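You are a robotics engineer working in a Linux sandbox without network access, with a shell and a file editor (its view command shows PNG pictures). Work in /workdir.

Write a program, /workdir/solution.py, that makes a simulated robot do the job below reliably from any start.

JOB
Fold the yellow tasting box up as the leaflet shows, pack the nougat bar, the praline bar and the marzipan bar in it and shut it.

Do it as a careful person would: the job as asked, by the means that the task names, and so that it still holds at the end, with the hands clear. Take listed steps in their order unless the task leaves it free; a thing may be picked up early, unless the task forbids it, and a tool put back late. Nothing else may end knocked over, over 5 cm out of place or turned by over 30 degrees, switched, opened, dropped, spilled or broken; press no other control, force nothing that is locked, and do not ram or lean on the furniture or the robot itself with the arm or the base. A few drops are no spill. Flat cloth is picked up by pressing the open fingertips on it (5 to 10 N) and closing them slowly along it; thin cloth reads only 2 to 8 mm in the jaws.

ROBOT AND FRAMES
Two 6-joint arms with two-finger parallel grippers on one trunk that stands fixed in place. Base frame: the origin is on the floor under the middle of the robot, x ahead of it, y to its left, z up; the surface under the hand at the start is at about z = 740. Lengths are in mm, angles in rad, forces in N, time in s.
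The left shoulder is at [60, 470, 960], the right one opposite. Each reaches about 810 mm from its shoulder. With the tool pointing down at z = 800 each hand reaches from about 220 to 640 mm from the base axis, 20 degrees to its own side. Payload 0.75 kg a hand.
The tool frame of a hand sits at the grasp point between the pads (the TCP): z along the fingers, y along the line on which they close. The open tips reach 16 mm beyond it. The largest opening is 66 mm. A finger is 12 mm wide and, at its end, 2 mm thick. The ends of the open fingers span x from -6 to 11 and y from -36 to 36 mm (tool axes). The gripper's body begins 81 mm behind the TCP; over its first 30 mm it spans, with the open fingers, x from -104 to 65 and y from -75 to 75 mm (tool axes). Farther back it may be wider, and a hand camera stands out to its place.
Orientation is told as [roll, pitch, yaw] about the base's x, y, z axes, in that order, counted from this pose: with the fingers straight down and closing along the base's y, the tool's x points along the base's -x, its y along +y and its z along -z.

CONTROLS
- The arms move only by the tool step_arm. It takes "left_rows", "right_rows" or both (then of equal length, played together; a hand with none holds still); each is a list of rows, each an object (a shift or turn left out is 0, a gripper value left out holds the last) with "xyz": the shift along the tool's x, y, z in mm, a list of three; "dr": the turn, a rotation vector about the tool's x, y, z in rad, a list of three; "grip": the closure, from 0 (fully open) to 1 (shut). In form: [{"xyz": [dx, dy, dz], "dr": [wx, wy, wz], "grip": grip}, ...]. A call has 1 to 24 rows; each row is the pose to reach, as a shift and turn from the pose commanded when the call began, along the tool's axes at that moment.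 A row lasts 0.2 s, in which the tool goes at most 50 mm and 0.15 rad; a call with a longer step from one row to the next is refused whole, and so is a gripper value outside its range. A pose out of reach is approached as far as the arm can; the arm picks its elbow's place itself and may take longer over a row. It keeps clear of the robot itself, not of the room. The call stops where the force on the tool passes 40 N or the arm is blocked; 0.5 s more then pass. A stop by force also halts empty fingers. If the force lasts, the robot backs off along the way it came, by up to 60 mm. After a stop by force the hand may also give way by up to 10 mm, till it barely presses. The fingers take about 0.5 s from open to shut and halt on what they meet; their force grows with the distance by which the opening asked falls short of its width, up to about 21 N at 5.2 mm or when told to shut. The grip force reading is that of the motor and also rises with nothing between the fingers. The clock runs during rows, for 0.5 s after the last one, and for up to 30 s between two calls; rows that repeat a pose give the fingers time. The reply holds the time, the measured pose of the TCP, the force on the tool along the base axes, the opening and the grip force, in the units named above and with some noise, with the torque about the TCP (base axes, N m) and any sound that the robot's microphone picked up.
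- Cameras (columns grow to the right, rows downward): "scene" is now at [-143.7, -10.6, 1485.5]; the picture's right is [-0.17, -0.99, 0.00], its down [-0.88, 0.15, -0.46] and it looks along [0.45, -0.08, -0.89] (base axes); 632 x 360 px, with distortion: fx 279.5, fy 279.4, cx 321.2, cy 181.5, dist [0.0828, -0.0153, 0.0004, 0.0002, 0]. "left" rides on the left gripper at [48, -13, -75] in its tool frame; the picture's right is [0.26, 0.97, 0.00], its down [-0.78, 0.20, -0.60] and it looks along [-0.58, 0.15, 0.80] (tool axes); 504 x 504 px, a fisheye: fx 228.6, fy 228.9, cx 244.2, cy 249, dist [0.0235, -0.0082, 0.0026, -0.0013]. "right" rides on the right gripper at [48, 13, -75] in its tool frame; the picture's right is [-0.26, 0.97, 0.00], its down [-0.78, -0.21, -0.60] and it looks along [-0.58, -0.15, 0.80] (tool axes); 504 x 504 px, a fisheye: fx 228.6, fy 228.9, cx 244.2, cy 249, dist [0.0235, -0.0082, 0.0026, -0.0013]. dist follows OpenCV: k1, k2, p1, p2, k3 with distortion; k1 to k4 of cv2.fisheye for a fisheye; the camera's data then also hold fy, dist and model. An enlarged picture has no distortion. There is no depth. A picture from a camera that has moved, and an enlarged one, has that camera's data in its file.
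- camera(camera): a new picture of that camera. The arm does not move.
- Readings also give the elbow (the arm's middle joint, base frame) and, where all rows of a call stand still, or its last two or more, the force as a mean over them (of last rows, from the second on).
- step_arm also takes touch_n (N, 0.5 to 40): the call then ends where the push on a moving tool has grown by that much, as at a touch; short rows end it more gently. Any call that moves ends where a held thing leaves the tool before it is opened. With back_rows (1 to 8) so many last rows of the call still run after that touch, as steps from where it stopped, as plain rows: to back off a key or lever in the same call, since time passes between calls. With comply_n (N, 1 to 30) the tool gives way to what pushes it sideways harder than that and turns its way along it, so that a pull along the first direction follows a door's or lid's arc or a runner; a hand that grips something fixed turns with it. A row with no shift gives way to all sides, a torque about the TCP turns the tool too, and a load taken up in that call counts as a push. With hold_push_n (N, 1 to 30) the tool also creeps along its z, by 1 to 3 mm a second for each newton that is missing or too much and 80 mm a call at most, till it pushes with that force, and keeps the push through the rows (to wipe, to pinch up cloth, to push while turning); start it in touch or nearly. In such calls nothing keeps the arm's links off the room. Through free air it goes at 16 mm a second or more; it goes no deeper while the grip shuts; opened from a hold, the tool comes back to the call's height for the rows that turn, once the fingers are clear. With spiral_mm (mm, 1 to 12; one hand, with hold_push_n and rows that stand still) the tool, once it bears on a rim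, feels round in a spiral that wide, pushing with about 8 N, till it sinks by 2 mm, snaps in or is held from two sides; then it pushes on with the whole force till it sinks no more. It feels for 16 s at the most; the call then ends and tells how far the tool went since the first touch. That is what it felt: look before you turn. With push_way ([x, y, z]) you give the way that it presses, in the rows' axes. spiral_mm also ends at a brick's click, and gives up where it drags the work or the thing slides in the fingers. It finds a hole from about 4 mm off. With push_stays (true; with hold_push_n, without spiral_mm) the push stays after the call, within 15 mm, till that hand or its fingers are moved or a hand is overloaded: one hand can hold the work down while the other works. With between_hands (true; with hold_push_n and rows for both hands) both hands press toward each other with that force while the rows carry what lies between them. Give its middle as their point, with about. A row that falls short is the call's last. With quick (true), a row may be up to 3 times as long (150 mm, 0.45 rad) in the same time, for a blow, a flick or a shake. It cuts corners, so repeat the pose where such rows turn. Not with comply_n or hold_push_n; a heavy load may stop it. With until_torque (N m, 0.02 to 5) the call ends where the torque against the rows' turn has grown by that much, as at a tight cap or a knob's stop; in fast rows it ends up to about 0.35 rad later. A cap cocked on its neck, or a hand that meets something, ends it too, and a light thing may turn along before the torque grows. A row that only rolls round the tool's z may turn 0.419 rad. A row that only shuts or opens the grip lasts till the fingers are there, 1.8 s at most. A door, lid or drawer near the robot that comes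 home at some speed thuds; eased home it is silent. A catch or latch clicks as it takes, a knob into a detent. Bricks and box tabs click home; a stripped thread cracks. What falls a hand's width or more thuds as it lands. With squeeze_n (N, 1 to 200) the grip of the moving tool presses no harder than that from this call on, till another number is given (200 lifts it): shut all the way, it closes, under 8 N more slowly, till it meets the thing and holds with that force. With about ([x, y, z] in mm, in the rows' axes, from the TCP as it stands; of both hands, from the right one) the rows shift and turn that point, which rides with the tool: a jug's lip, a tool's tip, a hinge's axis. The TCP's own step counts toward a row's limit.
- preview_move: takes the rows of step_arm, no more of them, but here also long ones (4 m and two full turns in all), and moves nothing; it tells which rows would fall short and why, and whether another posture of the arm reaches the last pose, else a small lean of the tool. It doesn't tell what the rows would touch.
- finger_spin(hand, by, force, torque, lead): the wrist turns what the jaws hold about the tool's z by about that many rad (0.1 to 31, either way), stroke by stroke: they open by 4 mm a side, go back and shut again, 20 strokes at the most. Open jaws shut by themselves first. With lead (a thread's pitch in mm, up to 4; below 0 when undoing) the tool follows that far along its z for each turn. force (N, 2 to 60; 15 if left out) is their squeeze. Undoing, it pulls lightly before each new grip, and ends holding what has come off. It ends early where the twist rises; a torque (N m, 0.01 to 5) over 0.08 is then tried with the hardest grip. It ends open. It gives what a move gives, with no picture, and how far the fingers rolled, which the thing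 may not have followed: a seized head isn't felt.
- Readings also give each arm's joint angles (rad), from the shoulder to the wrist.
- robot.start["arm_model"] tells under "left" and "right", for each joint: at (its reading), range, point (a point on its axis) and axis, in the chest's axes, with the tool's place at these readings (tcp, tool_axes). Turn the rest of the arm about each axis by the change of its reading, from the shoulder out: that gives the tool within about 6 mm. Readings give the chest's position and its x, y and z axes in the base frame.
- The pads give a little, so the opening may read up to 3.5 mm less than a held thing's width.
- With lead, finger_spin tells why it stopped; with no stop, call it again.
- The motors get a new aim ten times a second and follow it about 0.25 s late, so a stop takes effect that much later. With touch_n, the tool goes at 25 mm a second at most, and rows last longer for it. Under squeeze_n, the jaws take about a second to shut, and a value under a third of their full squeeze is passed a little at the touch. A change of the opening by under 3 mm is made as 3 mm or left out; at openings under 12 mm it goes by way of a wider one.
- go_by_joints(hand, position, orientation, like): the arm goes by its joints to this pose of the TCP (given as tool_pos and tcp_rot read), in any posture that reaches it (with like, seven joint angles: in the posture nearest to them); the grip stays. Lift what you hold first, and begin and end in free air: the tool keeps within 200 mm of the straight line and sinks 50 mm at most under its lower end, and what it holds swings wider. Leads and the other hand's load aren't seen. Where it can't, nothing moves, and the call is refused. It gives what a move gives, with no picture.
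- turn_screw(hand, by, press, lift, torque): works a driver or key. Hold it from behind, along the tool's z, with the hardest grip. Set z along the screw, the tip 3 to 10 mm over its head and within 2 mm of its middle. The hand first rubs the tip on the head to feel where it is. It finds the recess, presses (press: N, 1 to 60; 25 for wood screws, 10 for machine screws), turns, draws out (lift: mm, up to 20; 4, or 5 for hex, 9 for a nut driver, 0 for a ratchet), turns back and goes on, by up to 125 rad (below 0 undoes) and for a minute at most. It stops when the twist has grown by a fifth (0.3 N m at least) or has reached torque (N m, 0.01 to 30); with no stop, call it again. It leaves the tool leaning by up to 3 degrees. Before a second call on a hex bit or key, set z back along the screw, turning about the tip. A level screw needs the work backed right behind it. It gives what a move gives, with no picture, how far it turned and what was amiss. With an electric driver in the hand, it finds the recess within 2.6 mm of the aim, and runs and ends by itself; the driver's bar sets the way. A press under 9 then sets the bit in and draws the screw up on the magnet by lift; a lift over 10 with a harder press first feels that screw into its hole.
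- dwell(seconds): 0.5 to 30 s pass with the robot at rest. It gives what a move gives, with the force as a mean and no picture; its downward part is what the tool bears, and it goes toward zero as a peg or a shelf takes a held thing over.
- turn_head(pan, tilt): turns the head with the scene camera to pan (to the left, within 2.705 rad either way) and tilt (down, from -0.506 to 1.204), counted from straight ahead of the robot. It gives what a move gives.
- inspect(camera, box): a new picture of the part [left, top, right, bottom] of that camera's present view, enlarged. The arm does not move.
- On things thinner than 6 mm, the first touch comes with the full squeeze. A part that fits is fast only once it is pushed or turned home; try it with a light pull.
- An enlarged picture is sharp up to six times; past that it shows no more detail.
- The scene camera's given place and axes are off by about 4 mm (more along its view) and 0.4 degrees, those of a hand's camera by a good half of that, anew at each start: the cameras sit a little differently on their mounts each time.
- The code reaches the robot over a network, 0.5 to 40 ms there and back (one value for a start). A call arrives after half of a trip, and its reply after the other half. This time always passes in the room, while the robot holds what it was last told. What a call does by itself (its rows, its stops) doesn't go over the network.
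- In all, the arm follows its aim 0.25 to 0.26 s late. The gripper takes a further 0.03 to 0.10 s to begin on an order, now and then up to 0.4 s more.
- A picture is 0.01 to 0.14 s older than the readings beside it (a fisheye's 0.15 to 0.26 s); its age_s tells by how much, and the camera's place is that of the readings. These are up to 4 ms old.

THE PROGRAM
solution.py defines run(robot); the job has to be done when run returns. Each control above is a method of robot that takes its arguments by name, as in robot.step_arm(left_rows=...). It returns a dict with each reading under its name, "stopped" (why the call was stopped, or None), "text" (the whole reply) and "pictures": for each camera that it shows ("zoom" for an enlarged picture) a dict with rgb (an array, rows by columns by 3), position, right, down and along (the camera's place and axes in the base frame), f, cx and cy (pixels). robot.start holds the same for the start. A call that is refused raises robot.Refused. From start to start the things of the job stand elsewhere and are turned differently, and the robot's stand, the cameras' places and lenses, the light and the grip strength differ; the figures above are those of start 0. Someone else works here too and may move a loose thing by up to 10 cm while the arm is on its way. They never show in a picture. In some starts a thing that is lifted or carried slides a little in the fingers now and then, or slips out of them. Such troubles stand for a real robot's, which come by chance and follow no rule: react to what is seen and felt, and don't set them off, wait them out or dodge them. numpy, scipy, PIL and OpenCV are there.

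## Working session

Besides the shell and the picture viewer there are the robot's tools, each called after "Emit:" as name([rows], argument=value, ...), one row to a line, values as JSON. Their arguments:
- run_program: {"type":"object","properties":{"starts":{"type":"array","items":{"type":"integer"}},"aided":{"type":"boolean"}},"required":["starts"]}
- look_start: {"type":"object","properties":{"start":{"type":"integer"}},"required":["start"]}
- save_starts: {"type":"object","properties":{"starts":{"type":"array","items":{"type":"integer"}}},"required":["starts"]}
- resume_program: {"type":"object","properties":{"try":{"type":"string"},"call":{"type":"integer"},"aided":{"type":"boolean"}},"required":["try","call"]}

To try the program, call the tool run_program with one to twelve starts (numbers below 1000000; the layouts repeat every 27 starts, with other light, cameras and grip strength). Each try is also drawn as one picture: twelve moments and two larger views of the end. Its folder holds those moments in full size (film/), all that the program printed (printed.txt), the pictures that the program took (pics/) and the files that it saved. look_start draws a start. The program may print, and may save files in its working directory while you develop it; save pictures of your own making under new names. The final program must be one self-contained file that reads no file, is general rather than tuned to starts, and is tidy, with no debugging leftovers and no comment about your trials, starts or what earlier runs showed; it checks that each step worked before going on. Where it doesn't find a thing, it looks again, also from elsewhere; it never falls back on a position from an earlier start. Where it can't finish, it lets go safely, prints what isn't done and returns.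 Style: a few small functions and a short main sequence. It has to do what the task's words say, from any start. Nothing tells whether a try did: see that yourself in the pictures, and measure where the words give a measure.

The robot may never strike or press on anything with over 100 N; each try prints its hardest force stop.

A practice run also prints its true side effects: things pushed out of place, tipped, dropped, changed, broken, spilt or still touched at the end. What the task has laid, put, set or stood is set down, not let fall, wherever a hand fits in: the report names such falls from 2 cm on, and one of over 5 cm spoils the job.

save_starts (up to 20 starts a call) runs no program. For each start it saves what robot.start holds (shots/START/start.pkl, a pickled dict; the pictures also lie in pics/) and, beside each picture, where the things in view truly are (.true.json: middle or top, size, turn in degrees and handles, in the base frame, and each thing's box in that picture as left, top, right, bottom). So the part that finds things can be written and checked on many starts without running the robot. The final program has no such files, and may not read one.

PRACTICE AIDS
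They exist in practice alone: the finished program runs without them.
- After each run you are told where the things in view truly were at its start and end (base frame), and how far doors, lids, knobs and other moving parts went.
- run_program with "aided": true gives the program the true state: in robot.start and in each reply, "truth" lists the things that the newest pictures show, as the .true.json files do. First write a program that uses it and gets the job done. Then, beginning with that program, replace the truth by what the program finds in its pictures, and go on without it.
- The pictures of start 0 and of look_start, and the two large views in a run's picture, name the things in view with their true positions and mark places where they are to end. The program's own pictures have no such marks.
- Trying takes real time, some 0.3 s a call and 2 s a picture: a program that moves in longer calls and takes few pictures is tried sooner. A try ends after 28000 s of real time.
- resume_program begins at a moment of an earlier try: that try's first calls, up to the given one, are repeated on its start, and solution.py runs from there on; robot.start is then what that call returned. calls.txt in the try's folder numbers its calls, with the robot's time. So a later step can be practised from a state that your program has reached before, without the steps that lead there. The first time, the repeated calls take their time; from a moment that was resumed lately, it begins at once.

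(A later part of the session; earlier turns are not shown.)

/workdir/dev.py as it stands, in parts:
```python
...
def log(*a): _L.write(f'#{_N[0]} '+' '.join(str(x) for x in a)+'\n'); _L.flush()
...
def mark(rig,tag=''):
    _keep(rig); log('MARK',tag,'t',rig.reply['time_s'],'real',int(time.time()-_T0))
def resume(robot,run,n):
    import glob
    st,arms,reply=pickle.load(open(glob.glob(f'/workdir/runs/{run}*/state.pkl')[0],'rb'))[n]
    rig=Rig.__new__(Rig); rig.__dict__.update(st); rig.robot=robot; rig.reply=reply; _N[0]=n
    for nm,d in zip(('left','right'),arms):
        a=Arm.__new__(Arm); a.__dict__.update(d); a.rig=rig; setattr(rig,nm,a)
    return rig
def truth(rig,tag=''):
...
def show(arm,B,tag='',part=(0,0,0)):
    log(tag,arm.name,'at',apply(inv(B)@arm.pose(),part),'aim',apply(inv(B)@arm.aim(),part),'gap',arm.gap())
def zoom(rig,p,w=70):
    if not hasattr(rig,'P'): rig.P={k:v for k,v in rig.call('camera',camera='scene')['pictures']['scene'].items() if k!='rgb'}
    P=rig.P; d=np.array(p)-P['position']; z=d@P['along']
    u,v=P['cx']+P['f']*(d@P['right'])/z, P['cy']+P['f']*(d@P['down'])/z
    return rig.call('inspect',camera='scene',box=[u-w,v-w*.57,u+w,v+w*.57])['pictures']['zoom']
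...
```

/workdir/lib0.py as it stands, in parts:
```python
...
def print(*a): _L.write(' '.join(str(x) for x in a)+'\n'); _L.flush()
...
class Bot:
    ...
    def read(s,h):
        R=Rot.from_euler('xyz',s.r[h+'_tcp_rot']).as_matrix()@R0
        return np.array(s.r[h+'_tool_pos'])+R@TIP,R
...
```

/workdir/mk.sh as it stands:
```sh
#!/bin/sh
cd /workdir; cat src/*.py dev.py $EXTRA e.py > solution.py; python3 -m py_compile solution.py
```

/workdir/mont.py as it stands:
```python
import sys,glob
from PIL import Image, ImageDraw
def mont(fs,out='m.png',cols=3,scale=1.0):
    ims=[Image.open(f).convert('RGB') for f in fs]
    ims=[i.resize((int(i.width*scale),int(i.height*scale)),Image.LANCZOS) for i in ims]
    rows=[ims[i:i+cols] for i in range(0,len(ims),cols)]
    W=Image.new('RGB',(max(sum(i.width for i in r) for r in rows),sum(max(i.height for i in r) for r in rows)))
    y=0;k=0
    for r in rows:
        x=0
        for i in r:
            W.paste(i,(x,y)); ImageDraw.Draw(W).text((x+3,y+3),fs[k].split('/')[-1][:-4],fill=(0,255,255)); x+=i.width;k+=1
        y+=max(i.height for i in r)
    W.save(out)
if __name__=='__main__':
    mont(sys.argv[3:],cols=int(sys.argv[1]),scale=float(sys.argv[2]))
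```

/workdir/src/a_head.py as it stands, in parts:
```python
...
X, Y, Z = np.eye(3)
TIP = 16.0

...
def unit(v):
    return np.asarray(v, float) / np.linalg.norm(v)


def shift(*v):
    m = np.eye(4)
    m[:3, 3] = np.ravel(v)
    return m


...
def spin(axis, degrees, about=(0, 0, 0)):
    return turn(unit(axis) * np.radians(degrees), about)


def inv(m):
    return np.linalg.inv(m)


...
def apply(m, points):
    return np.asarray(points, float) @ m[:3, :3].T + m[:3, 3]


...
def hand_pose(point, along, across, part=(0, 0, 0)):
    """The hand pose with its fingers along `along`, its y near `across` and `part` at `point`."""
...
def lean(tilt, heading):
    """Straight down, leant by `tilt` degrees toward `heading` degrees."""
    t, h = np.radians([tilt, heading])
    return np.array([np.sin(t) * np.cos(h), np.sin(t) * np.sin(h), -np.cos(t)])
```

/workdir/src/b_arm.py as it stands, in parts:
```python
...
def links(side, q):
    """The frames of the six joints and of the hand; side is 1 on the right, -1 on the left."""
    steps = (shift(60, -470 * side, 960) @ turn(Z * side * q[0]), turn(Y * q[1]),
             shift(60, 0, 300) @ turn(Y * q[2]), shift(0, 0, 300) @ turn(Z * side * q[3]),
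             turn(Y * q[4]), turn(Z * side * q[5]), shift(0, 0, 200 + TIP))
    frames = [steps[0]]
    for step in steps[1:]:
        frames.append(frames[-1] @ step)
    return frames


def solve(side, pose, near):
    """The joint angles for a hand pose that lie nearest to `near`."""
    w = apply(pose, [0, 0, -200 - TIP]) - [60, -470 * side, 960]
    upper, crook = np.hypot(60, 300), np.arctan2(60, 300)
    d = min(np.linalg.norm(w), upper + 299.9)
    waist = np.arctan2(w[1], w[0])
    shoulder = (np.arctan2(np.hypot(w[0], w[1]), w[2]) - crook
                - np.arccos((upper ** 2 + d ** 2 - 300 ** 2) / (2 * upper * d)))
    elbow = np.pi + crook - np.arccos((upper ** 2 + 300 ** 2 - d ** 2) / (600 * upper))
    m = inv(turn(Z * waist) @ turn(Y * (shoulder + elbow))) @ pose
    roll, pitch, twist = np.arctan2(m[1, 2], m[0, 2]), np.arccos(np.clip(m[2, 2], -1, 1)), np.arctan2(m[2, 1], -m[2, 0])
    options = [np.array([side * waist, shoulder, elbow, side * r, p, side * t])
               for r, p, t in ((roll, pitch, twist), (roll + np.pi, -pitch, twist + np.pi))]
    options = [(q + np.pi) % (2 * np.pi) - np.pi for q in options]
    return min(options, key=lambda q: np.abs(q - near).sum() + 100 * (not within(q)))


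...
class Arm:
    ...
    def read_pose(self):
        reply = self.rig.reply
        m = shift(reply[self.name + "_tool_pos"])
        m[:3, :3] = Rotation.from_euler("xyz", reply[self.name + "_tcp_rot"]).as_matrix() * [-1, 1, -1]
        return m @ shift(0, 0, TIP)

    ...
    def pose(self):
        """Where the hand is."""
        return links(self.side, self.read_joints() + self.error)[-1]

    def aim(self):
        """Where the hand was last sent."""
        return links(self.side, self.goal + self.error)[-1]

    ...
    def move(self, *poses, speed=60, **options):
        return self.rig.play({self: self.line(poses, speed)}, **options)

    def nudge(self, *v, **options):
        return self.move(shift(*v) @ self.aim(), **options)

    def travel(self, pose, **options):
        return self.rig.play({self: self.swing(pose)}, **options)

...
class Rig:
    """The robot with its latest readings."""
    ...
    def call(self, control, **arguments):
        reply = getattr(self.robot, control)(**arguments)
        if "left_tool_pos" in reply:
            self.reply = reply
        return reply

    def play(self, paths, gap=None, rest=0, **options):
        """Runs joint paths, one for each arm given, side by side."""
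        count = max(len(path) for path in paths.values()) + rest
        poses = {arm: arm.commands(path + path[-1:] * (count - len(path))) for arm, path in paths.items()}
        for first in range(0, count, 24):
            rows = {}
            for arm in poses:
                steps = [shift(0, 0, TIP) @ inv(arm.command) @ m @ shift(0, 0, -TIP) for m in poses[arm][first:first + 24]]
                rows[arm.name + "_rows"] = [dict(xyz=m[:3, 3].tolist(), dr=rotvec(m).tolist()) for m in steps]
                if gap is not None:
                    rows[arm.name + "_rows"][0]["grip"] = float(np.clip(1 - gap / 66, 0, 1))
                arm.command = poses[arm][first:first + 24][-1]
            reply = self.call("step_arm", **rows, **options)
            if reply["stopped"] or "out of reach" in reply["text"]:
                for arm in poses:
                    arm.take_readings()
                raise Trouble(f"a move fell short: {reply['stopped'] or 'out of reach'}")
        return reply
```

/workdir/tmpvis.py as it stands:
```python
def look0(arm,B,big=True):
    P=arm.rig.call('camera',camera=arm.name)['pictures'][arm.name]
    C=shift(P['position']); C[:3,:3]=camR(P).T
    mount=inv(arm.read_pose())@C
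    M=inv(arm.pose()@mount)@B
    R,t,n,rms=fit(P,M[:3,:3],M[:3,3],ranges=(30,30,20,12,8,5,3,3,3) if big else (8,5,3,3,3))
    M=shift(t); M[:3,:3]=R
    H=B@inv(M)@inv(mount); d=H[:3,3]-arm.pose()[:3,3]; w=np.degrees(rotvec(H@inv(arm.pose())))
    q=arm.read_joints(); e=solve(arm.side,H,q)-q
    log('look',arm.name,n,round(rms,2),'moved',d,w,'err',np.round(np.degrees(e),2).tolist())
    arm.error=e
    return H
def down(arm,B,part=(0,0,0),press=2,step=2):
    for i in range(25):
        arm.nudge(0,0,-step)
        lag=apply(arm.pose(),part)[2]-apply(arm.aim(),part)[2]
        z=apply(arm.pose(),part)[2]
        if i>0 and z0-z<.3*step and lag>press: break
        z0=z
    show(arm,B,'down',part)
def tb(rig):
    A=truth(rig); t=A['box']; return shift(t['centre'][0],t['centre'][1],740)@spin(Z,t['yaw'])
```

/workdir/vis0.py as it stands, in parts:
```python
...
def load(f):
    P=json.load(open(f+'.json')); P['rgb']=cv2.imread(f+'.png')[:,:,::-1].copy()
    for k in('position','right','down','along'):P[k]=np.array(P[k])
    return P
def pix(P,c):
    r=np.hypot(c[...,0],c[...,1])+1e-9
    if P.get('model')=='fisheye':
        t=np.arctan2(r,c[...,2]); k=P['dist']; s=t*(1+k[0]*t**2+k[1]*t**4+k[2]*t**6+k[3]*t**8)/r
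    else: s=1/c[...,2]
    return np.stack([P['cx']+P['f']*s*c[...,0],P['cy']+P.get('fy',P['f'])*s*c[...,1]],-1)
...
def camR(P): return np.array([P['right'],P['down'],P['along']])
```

View /workdir/m.png

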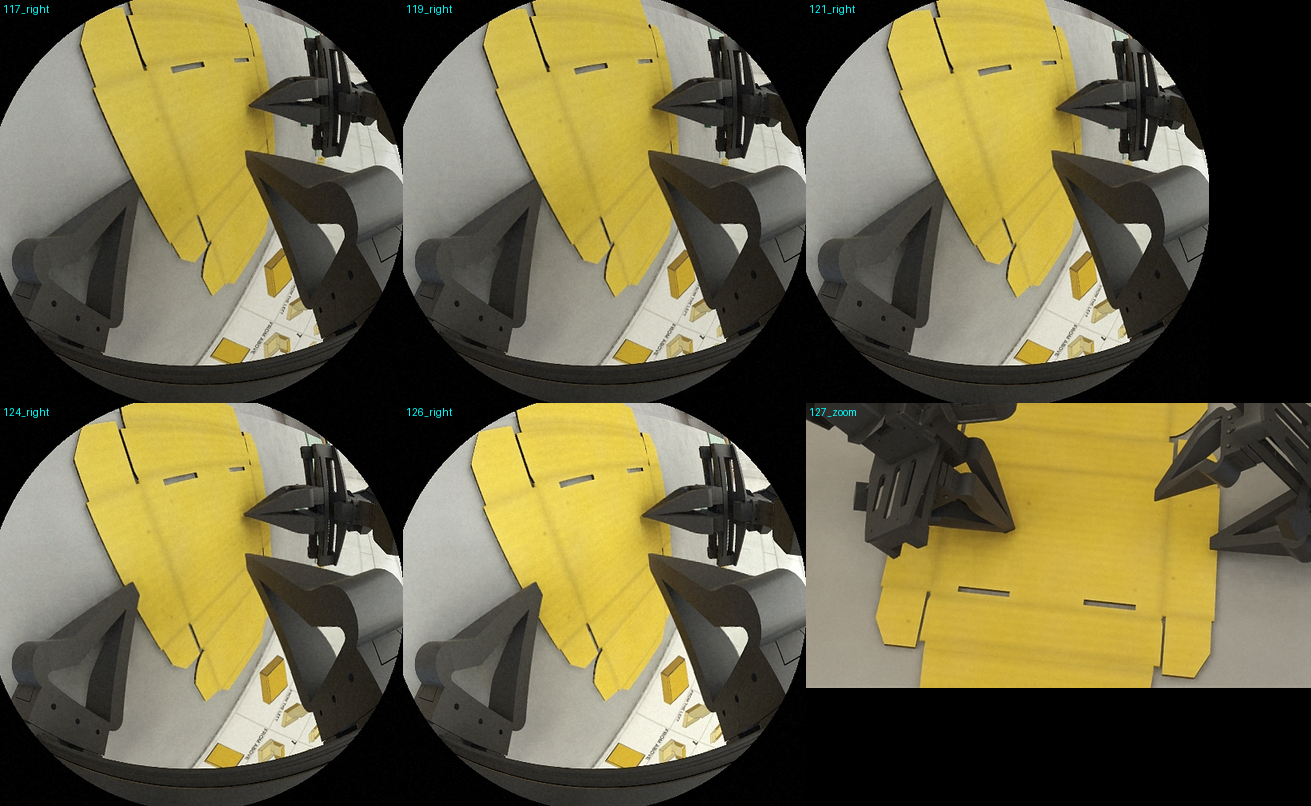

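```bash
cd /workdir; cat > an.py <<'E'
import pickle,glob
exec(open('src/a_head.py').read()); exec(open('vis0.py').read())
fs=sorted(glob.glob('runs/008_start9/pics/*_right.png'))[-4:]
S=pickle.load(open('runs/008_start9/state.pkl','rb'))[63][2]
H=shift(S['right_tool_pos']); H[:3,:3]=Rotation.from_euler('xyz',S['right_tcp_rot']).as_matrix()*[-1,1,-1]; H=H@shift(0,0,16)
P=load(fs[-1][:-4]); C=shift(P['position']); C[:3,:3]=camR(P).T; M=inv(H)@C; print(M.round(3),{k:P[k] for k in('f','fy','cx','cy','dist')})
out=[]
for f,g in zip(fs,(66,44,22,0)):
    im=cv2.resize(cv2.imread(f)[160:270,140:340],None,fx=4,fy=4,interpolation=cv2.INTER_CUBIC)
    for s in(1,-1):
        for x in(-5,5):
            u=pix(P,apply(inv(M),[x,s*g/2,0])); cv2.circle(im,tuple(((u+.5-[140,160])*4).astype(int).tolist()),2,(0,0,255) if x>0 else (255,0,0),-1)
    out.append(im)
cv2.imwrite('m.png',np.vstack([np.hstack(out[:2]),np.hstack(out[2:])]))
E
python3 an.py
```

```text
[[-2.5700e-01 -7.7600e-01 -5.7600e-01  4.7994e+01]
 [ 9.6600e-01 -2.0500e-01 -1.5500e-01  1.1953e+01]
 [ 2.0000e-03 -5.9700e-01  8.0200e-01 -9.2207e+01]
 [ 0.0000e+00  0.0000e+00  0.0000e+00  1.0000e+00]] {'f': 228.6, 'fy': 228.9, 'cx': 244.2, 'cy': 249.0, 'dist': [0.0235, -0.0082, 0.0026, -0.0013]}
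```

View /workdir/m.png

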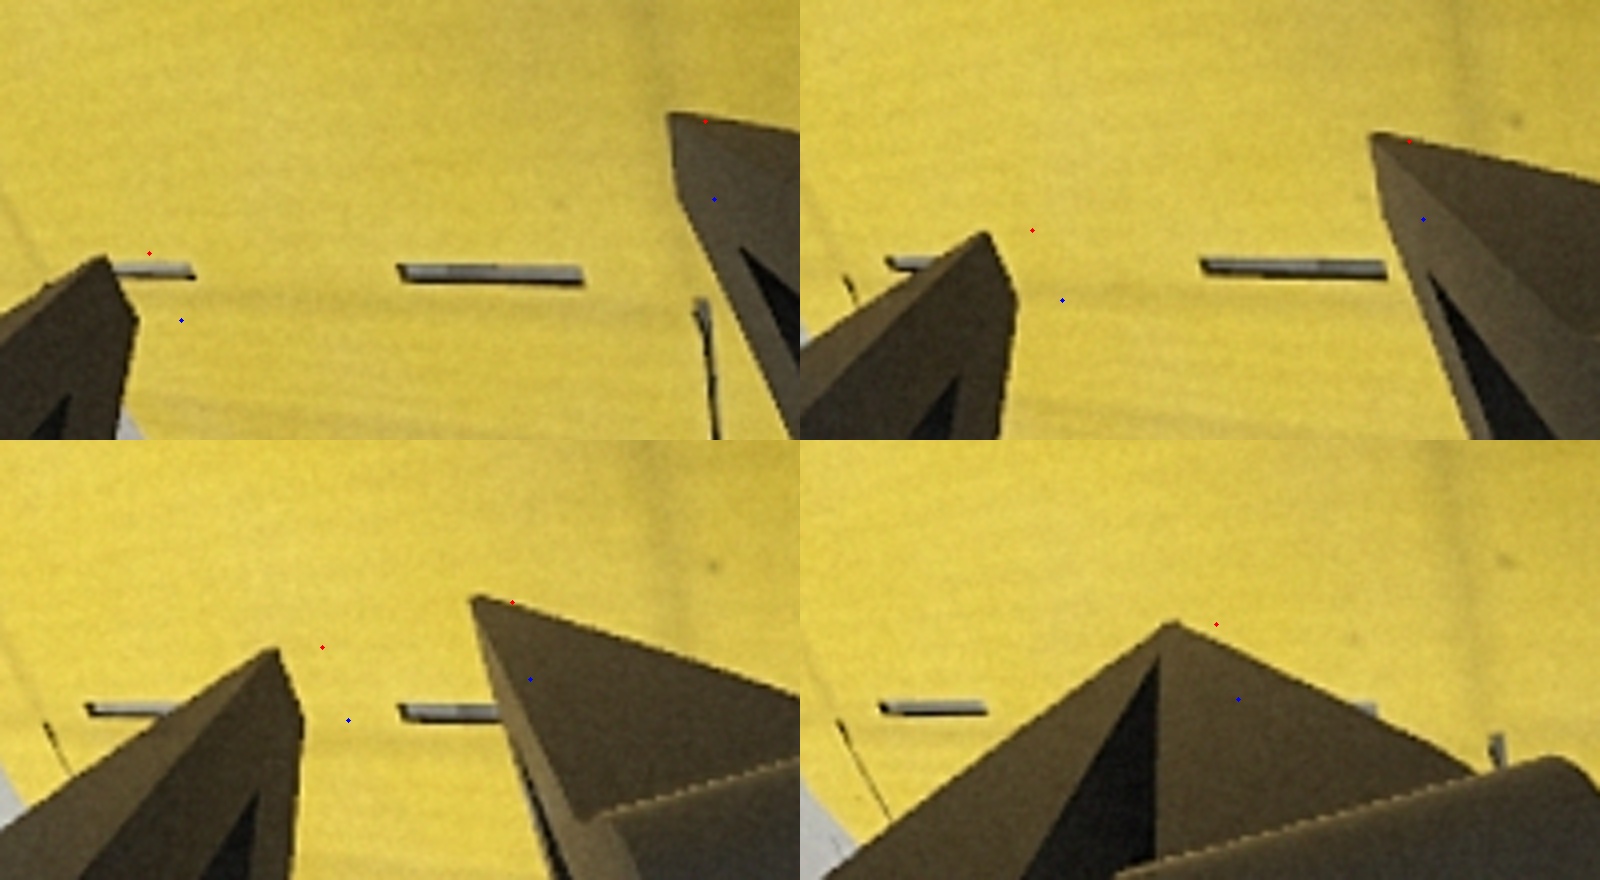

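```bash
cd /workdir; cat > src/c_see.py <<'E'

# ---------------------------------------------------------------- pictures

def camera_pose(picture):
    m = shift(picture["position"])
    m[:3, :3] = np.column_stack([picture["right"], picture["down"], picture["along"]])
    u, _, v = np.linalg.svd(m[:3, :3])
    m[:3, :3] = u @ v
    return m


def project(picture, points):
    """The pixels of points given in the camera's frame."""
    r = np.hypot(points[..., 0], points[..., 1]) + 1e-9
    k = picture.get("dist", [0, 0, 0, 0])
    if picture.get("model") == "fisheye":
        t = np.arctan2(r, points[..., 2])
        t = t * (1 + k[0] * t ** 2 + k[1] * t ** 4 + k[2] * t ** 6 + k[3] * t ** 8)
    else:
        t = r / np.maximum(points[..., 2], 1e-3)
        t = t * (1 + k[0] * t ** 2 + k[1] * t ** 4)
    return np.stack([picture["cx"] + picture["f"] * t / r * points[..., 0],
                     picture["cy"] + picture.get("fy", picture["f"]) * t / r * points[..., 1]], -1)


def sample(image, pixels):
    pixels = pixels.astype(np.float32)
    return cv2.remap(image, pixels[..., 0], pixels[..., 1], cv2.INTER_LINEAR)


def peaks(strength, offsets, width):
    """For each row, the offset and height of the best peak, near ones being preferred."""
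    k = np.argmax(strength * np.exp(-(offsets / width) ** 2 / 2), 1).clip(1, len(offsets) - 2)
    a, b, c = (strength[np.arange(len(k)), k + i] for i in (-1, 0, 1))
    return offsets[k] + (offsets[1] - offsets[0]) / 2 * np.clip((a - c) / (a - 2 * b + c - 1e-6), -1, 1), b


def robust_step(jacobian, misses, weights, scale, prior, drift):
    """Least squares that discount outliers; `prior` holds the step to -`drift`."""
    step = np.zeros(jacobian.shape[1])
    for widen in (3, 2, 1, 1, 1):
        w = weights / (1 + ((misses - jacobian @ step) / (widen * scale)) ** 2) ** 2
        information = jacobian.T @ (jacobian * w[:, None])
        step = np.linalg.solve(information + prior, jacobian.T @ (w * misses) - prior @ drift)
    return step, w, information


FINGER = [5.2, 0.2, 1.5, 0.4, 0.05]


def finger_outline(gap):
    """Points along the fingertips' outline as the hand's camera sees it, their directions and insides."""
    w, inner, outer, flare, toe = FINGER
    edges = (((w, inner, 0), (-w, inner, 0), 0.15), ((w, outer, 0), (w + 9.7, outer + 30 * flare, -30), 0.08),
             ((-w, inner, 0), (-w - 9.7, inner + 30 * toe, -30), 0.08))
    points, tangents, insides = [], [], []
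    for side in (1, -1):
        for a, b, margin in edges:
            a, b, c = ((np.array(p) + [0, gap / 2, 0]) * [1, side, 1] for p in (a, b, (0, 3, -10)))
            for t in np.linspace(margin, 1 - margin, 12):
                points.append(a + t * (b - a))
                tangents.append(unit(b - a))
                insides.append(c)
    return np.array(points), np.array(tangents), np.array(insides)


def outward(picture, points, tangents, insides):
    """The pixels of edge points and the unit normals that point away from their insides."""
    pixels = project(picture, points)
    d = project(picture, points + 0.1 * tangents) - pixels
    normals = d[:, ::-1] * [1, -1] / (np.linalg.norm(d, axis=1, keepdims=True) + 1e-9)
    return pixels, normals * np.sign(((pixels - project(picture, insides)) * normals).sum(1, keepdims=True))


def find_mount(picture, mount, gap):
    """The camera's place on its hand, corrected by where it sees the open fingertips."""
    light = cv2.GaussianBlur(np.log(picture["rgb"].mean(2, dtype=np.float32) + 20), (0, 0), 0.7)
    points, tangents, insides = finger_outline(gap)
    for reach in (25, 20, 12, 6, 3, 2, 2):
        view = inv(mount)
        pixels, normals = outward(picture, apply(view, points), tangents @ view[:3, :3].T, apply(view, insides))
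        offsets = np.arange(-reach - 0.5, reach + 0.6, 0.5)
        profile = sample(light, pixels[:, None] + offsets[:, None] * normals[:, None])
        misses, height = peaks(profile[:, 2:] - profile[:, :-2], offsets[1:-1], reach)
        jacobian = np.stack([((project(picture, apply(view, points - 0.1 * e)) - pixels) * normals).sum(1) * 10
                             for e in np.eye(3)], 1)
        step, w, _ = robust_step(jacobian, misses, 1.0 * (height > 0.08), max(reach / 4, 0.6), np.eye(3) * 0.01, np.zeros(3))
        mount = shift(step) @ mount
    return mount, w.mean()

E
cat > an.py <<'E'
import pickle,glob
exec(open('src/a_head.py').read()); exec(open('src/c_see.py').read()); exec(open('vis0.py').read())
np.set_printoptions(precision=2,suppress=True)
def HH(S,h):
    H=shift(S[h+'_tool_pos']); H[:3,:3]=Rotation.from_euler('xyz',S[h+'_tcp_rot']).as_matrix()*[-1,1,-1]; return H@shift(0,0,16)
fs=sorted(glob.glob('runs/008_start9/pics/*_right.png'))[-4:]
S=pickle.load(open('runs/008_start9/state.pkl','rb'))[63][2]
Ps=[load(f[:-4]) for f in fs]; M=inv(HH(S,'right'))@camera_pose(Ps[-1])
data=[(P,M,g) for P,g in zip(Ps[:3],(66,44,22))]
for s in range(14):
    st=pickle.load(open(f'shots/{s}/start.pkl','rb'))
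    for h in('left','right'): data.append((st['pictures'][h],inv(HH(st,h))@camera_pose(st['pictures'][h]),66))
def cost(x,n=15):
    FINGER[:]=x; r=[find_mount(*d) for d in data[:n]]
    return -np.mean([w for m,w in r])+.05*np.std([m[:3,3] for m,w in r[:3]],0).sum()
from scipy.optimize import minimize
x0=np.array(FINGER); sc=np.array([.3,.3,.3,.03,.03])
x=x0+sc*minimize(lambda z:cost(x0+z*sc),np.zeros(5),method='Nelder-Mead',options=dict(maxfev=150,initial_simplex=np.vstack([np.zeros(5),np.eye(5)]))).x; print(x.round(3).tolist(),cost(x))
for d in data:
    m,w=find_mount(*d); print(d[2],d[1][:3,3],m[:3,3],round(w,2),d[0]['f'],d[0]['cx'])
E
python3 an.py
```

```text
[4.695, 0.021, 1.635, 0.422, 0.084] -0.590759272716519
66 [ 47.99  11.95 -92.21] [ 46.2   16.52 -90.7 ] 0.57 228.6 244.2
44 [ 47.99  11.95 -92.21] [ 46.09  16.47 -90.71] 0.58 228.6 244.2
22 [ 47.99  11.95 -92.21] [ 46.14  16.51 -90.71] 0.53 228.6 244.2
66 [ 46.95 -13.82 -91.31] [ 44.79 -10.35 -89.49] 0.58 228.6 244.2
66 [ 48.39  11.89 -92.12] [ 44.02  14.82 -95.88] 0.58 228.6 244.2
66 [ 46.93 -13.8  -91.44] [ 40.79 -12.54 -88.5 ] 0.65 228.6 244.2
66 [ 48.08  12.11 -92.37] [ 41.31  13.59 -86.31] 0.62 228.6 244.2
66 [ 46.85 -14.09 -91.14] [ 44.37 -13.24 -87.18] 0.58 228.6 244.2
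66 [ 48.21  11.71 -92.22] [ 46.37  13.54 -91.4 ] 0.57 228.6 244.2
66 [ 46.85 -14.14 -91.31] [ 44.86 -13.03 -92.54] 0.63 228.6 244.2
66 [ 48.54  12.22 -91.93] [ 44.36  11.82 -90.61] 0.59 228.6 244.2
66 [ 46.9  -14.34 -91.52] [ 43.99 -12.87 -91.9 ] 0.62 228.6 244.2
66 [ 48.29  11.77 -92.15] [ 44.32  12.71 -93.34] 0.63 228.6 244.2
66 [ 47.2  -13.8  -91.27] [ 41.84 -12.45 -92.1 ] 0.65 228.6 244.2
66 [ 48.09  11.9  -92.02] [ 42.05   9.85 -89.61] 0.54 228.6 244.2
66 [ 46.85 -13.89 -91.35] [ 48.6  -11.54 -91.81] 0.64 228.6 244.2
66 [ 48.31  11.82 -91.88] [ 42.37  12.33 -88.03] 0.55 228.6 244.2
66 [ 46.98 -14.   -91.44] [ 47.05 -13.1  -89.98] 0.59 228.6 244.2
66 [ 48.12  11.75 -91.97] [ 44.52  10.42 -88.79] 0.39 228.6 244.2
66 [ 46.75 -13.99 -91.26] [ 45.71 -12.85 -90.82] 0.58 228.6 244.2
66 [ 48.25  11.88 -91.98] [ 43.77  11.7  -92.89] 0.61 228.6 244.2
66 [ 46.9  -14.14 -91.38] [ 42.17 -12.67 -86.96] 0.57 228.6 244.2
66 [ 48.21  11.69 -92.02] [ 46.14  16.14 -90.69] 0.57 228.6 244.2
66 [ 46.85 -13.99 -91.25] [ 43.81 -13.37 -91.52] 0.6 228.6 244.2
66 [ 47.96  12.06 -92.25] [ 44.21  11.56 -91.72] 0.61 228.6 244.2
66 [ 46.96 -14.07 -91.11] [ 45.47 -12.09 -88.26] 0.63 228.6 244.2
66 [ 48.23  12.09 -92.31] [ 43.09  10.61 -93.5 ] 0.58 228.6 244.2
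66 [ 46.85 -14.05 -91.38] [ 39.82 -11.19 -84.1 ] 0.61 228.6 244.2
66 [ 48.41  12.23 -92.29] [ 47.1   10.7  -95.32] 0.61 228.6 244.2
66 [ 46.68 -14.   -91.36] [ 44.44 -13.11 -93.85] 0.5 228.6 244.2
66 [ 48.26  11.72 -92.37] [ 42.23  11.91 -88.94] 0.52 228.6 244.2
```

```bash
cd /workdir; python3 - <<'E'
import re
s=open('src/a_head.py').read()
s=s.replace("TIP = 16.0","TIP = np.array([3.3, 0.0, 15.2])  # from the TCP")
open('src/a_head.py','w').write(s)
s=open('src/b_arm.py').read()
s=s.replace("shift(0, 0, 200 + TIP)","shift(200 * Z + TIP)").replace("[0, 0, -200 - TIP]","-200 * Z - TIP").replace("shift(0, 0, TIP)","shift(TIP)").replace("shift(0, 0, -TIP)","shift(-TIP)")
open('src/b_arm.py','w').write(s)
s=open('src/c_see.py').read()
s=s.replace("FINGER = [5.2, 0.2, 1.5, 0.4, 0.05]","FINGER = [4.7, 0.02, 1.635, 0.422, 0.084]")
open('src/c_see.py','w').write(s)
s=open('tmpvis.py').read()
s=s.replace("""    C=shift(P['position']); C[:3,:3]=camR(P).T
    mount=inv(arm.read_pose())@C
""","""    mount=arm.mount
""")
s=s.replace("    arm.error=e\n","    if keep: arm.error=e\n    arm.seen=H\n").replace("big=True)","big=True,keep=True)").replace(",'err',np.round(np.degrees(e),2).tolist())",")")
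s+='''
def calib(rig):
    for a in(rig.left,rig.right):
        P=rig.robot.start['pictures'][a.name]; a.mount,w=find_mount(P,inv(a.read_pose())@camera_pose(P),66); log(a.mount[:3,3],w)
'''
open('tmpvis.py','w').write(s)
E
cat > e.py <<'E'
def experiment(robot):
    rig=Rig(robot); L,R=rig.left,rig.right; calib(rig)
    rig.call('turn_head',pan=0.0,tilt=0.9)
    B=shift(389,-120,740)@spin(Z,-88)
    L.travel(hand_pose([300,350,950],-Z,Y))
    R.travel(B@hand_pose([0,0,55],lean(25,180),Y),gap=66,rest=1); look0(R,B)
    R.move(B@hand_pose([0,0,10],lean(25,180),Y)); down(R,B,press=5)
    R.move(shift(10,110,0)@R.aim(),speed=50)
    R.nudge(0,0,60); zoom(rig,[420,0,740]); rig.box=B=tb(rig)
    F=[0,-33.5,0]
    H=lambda x,z:B@hand_pose([x,0,z],lean(50,180),-X,F)
    R.travel(H(130,50))
    L.travel(B@hand_pose([-30,0,80],lean(40,0),Y),gap=0)
    L.move(B@hand_pose([-30,0,25],lean(40,0),Y),rest=1); look0(L,B)
    L.move(B@hand_pose([-30,0,10],lean(40,0),Y)); down(L,B,press=8)
    R.move(H(130,20),rest=1); look0(R,B)
    R.move(H(126,6)); down(R,B,F,step=1.5)
    def see(tag):
        show(R,B,tag,F); look0(R,B,False,False); log('   seen',apply(inv(B)@R.seen,F)); truth(rig)
    see('down'); mark(rig,'down')
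    z=apply(inv(B)@R.aim(),F)[2]
    for x in (120,116,112):
        R.move(H(x,z)); see(x)
    for a in (5,10,20,30):
        c,s=np.cos(np.radians(a)),np.sin(np.radians(a))
        R.move(H(81.5+30*c,30*s),speed=20); see(a)
    mark(rig)
    zoom(rig,B[:3,3],55)
E
EXTRA="vis0.py tmpvis.py" ./mk.sh
```

```text
(no output)
```

Emit:
run_program(starts=[9], aided=true)

```text
start 9: the program ran to its end; ended at 43 s after 48 calls; force stops 0; side effects: tasting is still touched; picture: runs/012_start9/film.png
truly, at the start (base frame, mm): yellow tasting box middle [389.0, -120.0, 741.0], turned -88.0 degrees; nougat bar middle [434.0, -333.0, 750.0], turned 38.0 degrees; yellow tasting box inside top [391.0, -120.0, 743.0], turned -88.0 degrees; praline bar middle [618.0, -309.0, 750.0], turned 114.0 degrees; marzipan bar middle [544.0, 343.0, 750.0], turned -80.0 degrees; yellow tasting box left front ear middle [305.0, -23.0, 741.0], turned to 0.0 degrees (shut 90.0, open 0.0); yellow tasting box right side middle [393.0, -220.0, 741.0], turned to 0.0 degrees (shut 90.0, open 0.0); yellow tasting box left side middle [386.0, -20.0, 741.0], turned to 0.0 degrees (shut 90.0, open 0.0); yellow tasting box right back ear middle [472.0, -217.0, 741.0], turned to 0.0 degrees (shut 90.0, open 0.0); yellow tasting box right front ear middle [312.0, -222.0, 741.0], turned to 0.0 degrees (shut 90.0, open 0.0); yellow tasting box wall top middle [287.0, -123.0, 741.0], turned to -0.0 degrees (shut 90.0, open 0.0); yellow tasting box front wall middle [309.0, -123.0, 741.0], turned to -0.0 degrees (shut 90.0, open 0.0); yellow tasting box inner wall middle [266.0, -124.0, 741.0], turned to -0.0 degrees (shut 90.0, open 0.0); yellow tasting box right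 lid wing middle [550.0, -205.0, 741.0], turned to 0.0 degrees (shut 90.0, open 0.0); yellow tasting box left back ear middle [465.0, -17.0, 741.0], turned to 0.0 degrees (shut 90.0, open 0.0); yellow tasting box back wall middle [470.0, -117.0, 741.0], turned to -0.0 degrees (shut 90.0, open 0.0)
truly, at the end (base frame, mm): yellow tasting box middle [408.0, -12.0, 741.0], turned -97.0 degrees; nougat bar middle [434.0, -333.0, 750.0], turned 38.0 degrees; yellow tasting box inside top [409.0, -13.0, 743.0], turned -97.0 degrees; praline bar middle [618.0, -309.0, 750.0], turned 114.0 degrees; marzipan bar middle [544.0, 343.0, 750.0], turned -80.0 degrees; yellow tasting box right side middle [396.0, -112.0, 742.0], turned to 0.5 degrees (shut 90.0, open 0.0); yellow tasting box left side middle [419.0, 87.0, 742.0], turned to 0.0 degrees (shut 90.0, open 0.0); yellow tasting box right back ear middle [475.0, -121.0, 742.0], turned to 0.0 degrees (shut 90.0, open 0.0); yellow tasting box front wall middle [328.0, -3.0, 742.0], turned to 0.0 degrees (shut 90.0, open 0.0); yellow tasting box back wall middle [487.0, -22.0, 741.0], turned to 0.0 degrees (shut 90.0, open 0.0); yellow tasting box right front ear middle [316.0, -102.0, 742.0], turned to 0.0 degrees (shut 90.0, open 0.0); yellow tasting box left back ear middle [498.0, 78.0, 742.0], turned to 0.0 degrees (shut 90.0, open 0.0); yellow tasting box left front ear middle [339.0, 96.0, 742.0], turned to 0.0 degrees (shut 90.0, open 0.0); yellow tasting box wall top middle [306.0, -1.0, 742.0], turned to -0.0 degrees (shut 90.0, open 0.0); yellow tasting box inner wall middle [285.0, 2.0, 742.0], turned to -0.0 degrees (shut 90.0, open 0.0); yellow tasting box right lid wing middle [554.0, -120.0, 742.0], turned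 to 0.0 degrees (shut 90.0, open 0.0)
truly, parts that move: yellow tasting box left front ear turns from 90 (shut) to 0 (open) degrees: 0 at the start, 0 to 0 on the way, 0 at the end; yellow tasting box right side turns from 90 (shut) to 0 (open) degrees: 0 at the start, 0 to 3.9 on the way, 0.5 at the end; yellow tasting box left side turns from 90 (shut) to 0 (open) degrees: 0 at the start, 0 to 0 on the way, 0 at the end; yellow tasting box right back ear turns from 90 (shut) to 0 (open) degrees: 0 at the start, 0 to 0 on the way, 0 at the end; yellow tasting box right front ear turns from 90 (shut) to 0 (open) degrees: 0 at the start, 0 to 0 on the way, 0 at the end; yellow tasting box wall top turns from 90 (shut) to 0 (open) degrees: -0 at the start, -0 to -0 on the way, -0 at the end; yellow tasting box front wall turns from 90 (shut) to 0 (open) degrees: -0 at the start, -0 to -0 on the way, 0 at the end; yellow tasting box inner wall turns from 90 (shut) to 0 (open) degrees: -0 at the start, -0 to -0 on the way, -0 at the end
```

```bash
cd /workdir; R=$(ls -d runs/* | tail -1); cut -c1-150 $R/log.txt | grep -v 'look right';  python3 mont.py 3 .8 $(ls $R/pics/*.png | tail -6)
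```

```text
#0 [ 42.2 -12.7 -87. ] 0.5694005568552334
#0 [ 46.1  16.1 -90.7] 0.5652726849394408
#10 down right at [-0.6  2.6  5.4] aim [-0. -0. -0.] gap 66.0
#14 TRUTH  BOX [405.0, -14.0, 741.0] -96.0 tilt 0
#18 look left 208 0.29 moved [5.2 2.  2.2] [-0.8 -1.9  0.2]
#25 down left at [-24.8   1.7   7.9] aim [-30.   0.  -2.] gap 0.0
#32 down right at [126.1   2.9   2.4] aim [126.   0.   0.] gap 65.9
#32 down right at [126.1   2.9   2.4] aim [126.   0.   0.] gap 65.9
#33    seen [126.1   2.8   2.1]
#33 TRUTH  BOX [407.0, -16.0, 741.0] -96.0 tilt 0
#33 MARK down t 37.5 real 45
#34 120 right at [122.6   4.3   2.1] aim [120.  -0.   0.] gap 65.9
#35    seen [123.9   4.2   2.1]
#35 TRUTH  BOX [407.0, -16.0, 741.0] -96.0 tilt 0
#36 116 right at [118.1   5.4   2.4] aim [116.   0.   0.] gap 65.9
#37    seen [118.9   4.5   2.1]
#37 TRUTH  BOX [407.0, -16.0, 741.0] -96.0 tilt 0
#38 112 right at [115.6   6.8   2.4] aim [112.  -0.   0.] gap 66.0
#39    seen [118.    5.8   2.2]
#39 TRUTH  BOX [408.0, -14.0, 741.0] -96.0 tilt 0
#40 5 right at [114.3   6.3   2.5] aim [111.4  -0.    2.6] gap 66.0
#41    seen [118.    5.4   2.2]
#41 TRUTH  BOX [408.0, -13.0, 741.0] -96.0 tilt 0
#42 10 right at [114.1   5.8   4.5] aim [111.   -0.    5.2] gap 66.0
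#43    seen [118.    5.3   2.6]
#43 TRUTH  BOX [408.0, -13.0, 741.0] -96.0 tilt 0; right side=0.7
#44 20 right at [113.9   4.6   6.6] aim [109.7   0.   10.3] gap 66.0
#45    seen [118.4   4.9   6. ]
#45 TRUTH  BOX [408.0, -13.0, 741.0] -96.0 tilt 0; right side=3.9
#46 30 right at [107.    3.8  15. ] aim [107.5   0.   15. ] gap 66.0
#47    seen [111.5   4.1  13.1]
#47 TRUTH  BOX [408.0, -12.0, 741.0] -97.0 tilt 0
#47 MARK  t 43.1 real 62
```

```bash
cd /workdir; cat > e.py <<'E'
def experiment(robot):
    rig=resume(robot,'012',33); L,R=rig.left,rig.right; B=rig.box
    F=[0,-33.5,0]
    H=lambda x,z:B@hand_pose([x,0,z],lean(50,180),-X,F)
    def see(tag):
        show(R,B,tag,F); rig.call('camera',camera='right'); return truth(rig)
    L.nudge(0,0,-8); show(L,B)
    for depth,speed in ((7,60),(11,30),(11,100),(16,60)):
        R.move(H(118-depth,0),speed=30); see('pushed')
        arc=[H(81.5+(36.5-depth)*np.cos(a),2+36.5*np.sin(a)) for a in np.radians([12,25])]
        R.move(*arc,speed=speed); A=see((depth,speed)); mark(rig)
        if A.get('right side',0)>10: break
        R.move(H(130,20),rest=1); look0(R,B); R.move(H(124,6)); down(R,B,F,step=1.5)
    else: return
    for a in (45,70):
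        R.move(H(81.5+28*np.cos(np.radians(a)),2+28*np.sin(np.radians(a)))); see(a)
    R.nudge(0,-30,0); see('off'); rig.call('dwell',seconds=5); see('later')
    zoom(rig,B[:3,3],55)
E
EXTRA="vis0.py tmpvis.py" ./mk.sh
```

```text
(no output)
```

Emit:
resume_program(try="012_start9", call=33, aided=true)

```text
start 9: the program ran to its end; ended at 65 s after 38 calls; force stops 0; side effects: tasting is still touched; picture: runs/013_start9/film.png
truly, at the start (base frame, mm): yellow tasting box middle [389.0, -120.0, 741.0], turned -88.0 degrees; nougat bar middle [434.0, -333.0, 750.0], turned 38.0 degrees; yellow tasting box inside top [391.0, -120.0, 743.0], turned -88.0 degrees; praline bar middle [618.0, -309.0, 750.0], turned 114.0 degrees; marzipan bar middle [544.0, 343.0, 750.0], turned -80.0 degrees; yellow tasting box left front ear middle [305.0, -23.0, 741.0], turned to 0.0 degrees (shut 90.0, open 0.0); yellow tasting box right side middle [393.0, -220.0, 741.0], turned to 0.0 degrees (shut 90.0, open 0.0); yellow tasting box left side middle [386.0, -20.0, 741.0], turned to 0.0 degrees (shut 90.0, open 0.0); yellow tasting box right back ear middle [472.0, -217.0, 741.0], turned to 0.0 degrees (shut 90.0, open 0.0); yellow tasting box right front ear middle [312.0, -222.0, 741.0], turned to 0.0 degrees (shut 90.0, open 0.0); yellow tasting box wall top middle [287.0, -123.0, 741.0], turned to -0.0 degrees (shut 90.0, open 0.0); yellow tasting box front wall middle [309.0, -123.0, 741.0], turned to -0.0 degrees (shut 90.0, open 0.0); yellow tasting box inner wall middle [266.0, -124.0, 741.0], turned to -0.0 degrees (shut 90.0, open 0.0); yellow tasting box right lid wing middle [550.0, -205.0, 741.0], turned to 0.0 degrees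 (shut 90.0, open 0.0); yellow tasting box left back ear middle [465.0, -17.0, 741.0], turned to 0.0 degrees (shut 90.0, open 0.0); yellow tasting box back wall middle [470.0, -117.0, 741.0], turned to -0.0 degrees (shut 90.0, open 0.0)
truly, at the end (base frame, mm): yellow tasting box middle [413.0, -13.0, 741.0], turned -95.0 degrees; nougat bar middle [434.0, -333.0, 750.0], turned 38.0 degrees; yellow tasting box inside top [415.0, -14.0, 743.0], turned -95.0 degrees; praline bar middle [618.0, -309.0, 750.0], turned 114.0 degrees; marzipan bar middle [544.0, 343.0, 750.0], turned -80.0 degrees; yellow tasting box right side middle [405.0, -113.0, 742.0], turned to 0.1 degrees (shut 90.0, open 0.0); yellow tasting box left side middle [421.0, 86.0, 742.0], turned to 0.0 degrees (shut 90.0, open 0.0); yellow tasting box front wall middle [333.0, -7.0, 742.0], turned to 0.0 degrees (shut 90.0, open 0.0); yellow tasting box back wall middle [493.0, -20.0, 741.0], turned to 0.0 degrees (shut 90.0, open 0.0); yellow tasting box right back ear middle [484.0, -119.0, 742.0], turned to 0.0 degrees (shut 90.0, open 0.0); yellow tasting box left back ear middle [501.0, 80.0, 742.0], turned to 0.0 degrees (shut 90.0, open 0.0); yellow tasting box left front ear middle [341.0, 93.0, 742.0], turned to 0.0 degrees (shut 90.0, open 0.0); yellow tasting box wall top middle [311.0, -5.0, 742.0], turned to -0.0 degrees (shut 90.0, open 0.0); yellow tasting box right front ear middle [325.0, -106.0, 742.0], turned to 0.0 degrees (shut 90.0, open 0.0); yellow tasting box inner wall middle [290.0, -3.0, 742.0], turned to -0.0 degrees (shut 90.0, open 0.0); yellow tasting box lid middle [568.0, -26.0, 742.0], turned to -0.0 degrees (shut 90.0, open 0.0)
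truly, parts that move: yellow tasting box left front ear turns from 90 (shut) to 0 (open) degrees: 0 at the start, 0 to 0 on the way, 0 at the end; yellow tasting box right side turns from 90 (shut) to 0 (open) degrees: 0 at the start, 0 to 11.8 on the way, 0.1 at the end; yellow tasting box left side turns from 90 (shut) to 0 (open) degrees: 0 at the start, 0 to 0 on the way, 0 at the end; yellow tasting box right back ear turns from 90 (shut) to 0 (open) degrees: 0 at the start, 0 to 0 on the way, 0 at the end; yellow tasting box right front ear turns from 90 (shut) to 0 (open) degrees: 0 at the start, 0 to 0 on the way, 0 at the end; yellow tasting box wall top turns from 90 (shut) to 0 (open) degrees: -0 at the start, -0 to -0 on the way, -0 at the end; yellow tasting box front wall turns from 90 (shut) to 0 (open) degrees: -0 at the start, -0 to -0 on the way, 0 at the end; yellow tasting box inner wall turns from 90 (shut) to 0 (open) degrees: -0 at the start, -0 to -0 on the way, -0 at the end
```

```bash
cd /workdir; R=$(ls -d runs/* | tail -1); cut -c1-150 $R/log.txt | grep -v 'look right';  python3 mont.py 3 .8 $(ls $R/pics/*.png | tail -6)
```

```text
#34  left at [-21.9   4.1   7.7] aim [-30.   0. -10.] gap 0.0
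#35 pushed right at [117.7  11.4   2.3] aim [111.   0.   0.] gap 66.0
#36 TRUTH  BOX [411.0, -16.0, 741.0] -96.0 tilt 0
#37 (7, 60) right at [108.8   2.4  18.7] aim [108.2   0.   17.4] gap 66.0
#38 TRUTH  BOX [411.0, -16.0, 741.0] -96.0 tilt 0
#38 MARK  t 40.5 real 51
#46 down right at [122.3   2.3   1.6] aim [124.    0.   -1.5] gap 65.9
#47 pushed right at [115.4  10.    1.7] aim [107.  -0.   0.] gap 66.0
#48 TRUTH  BOX [412.0, -15.0, 741.0] -95.0 tilt 0
#49 (11, 30) right at [107.5  -0.5  16.3] aim [104.6   0.   17.4] gap 66.0
#50 TRUTH  BOX [412.0, -15.0, 741.0] -95.0 tilt 0
#50 MARK  t 48.5 real 67
#58 down right at [121.3   3.    1.8] aim [124.   -0.   -1.5] gap 65.8
#59 pushed right at [115.7  12.    2. ] aim [107.  -0.   0.] gap 66.0
#60 TRUTH  BOX [413.0, -13.0, 741.0] -95.0 tilt 0
#61 (11, 100) right at [114.2   7.3  10.9] aim [104.6   0.   17.4] gap 66.0
#62 TRUTH  BOX [413.0, -13.0, 741.0] -95.0 tilt 0; right side=11.8
#62 MARK  t 56.4 real 82
#63 45 right at [102.6   3.7  22.8] aim [101.3  -0.   21.8] gap 66.0
#64 TRUTH  BOX [413.0, -13.0, 741.0] -95.0 tilt 0
#65 70 right at [91.6  2.2 30. ] aim [91.1 -0.  28.3] gap 66.0
#66 TRUTH  BOX [413.0, -13.0, 741.0] -95.0 tilt 0
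#67 off right at [121.2   5.   30.4] aim [120.9   3.1  28.3] gap 66.0
#68 TRUTH  BOX [413.0, -13.0, 741.0] -95.0 tilt 0
#69 later right at [121.4   4.9  30.4] aim [120.9   3.1  28.3] gap 66.0
#70 TRUTH  BOX [413.0, -13.0, 741.0] -95.0 tilt 0
```

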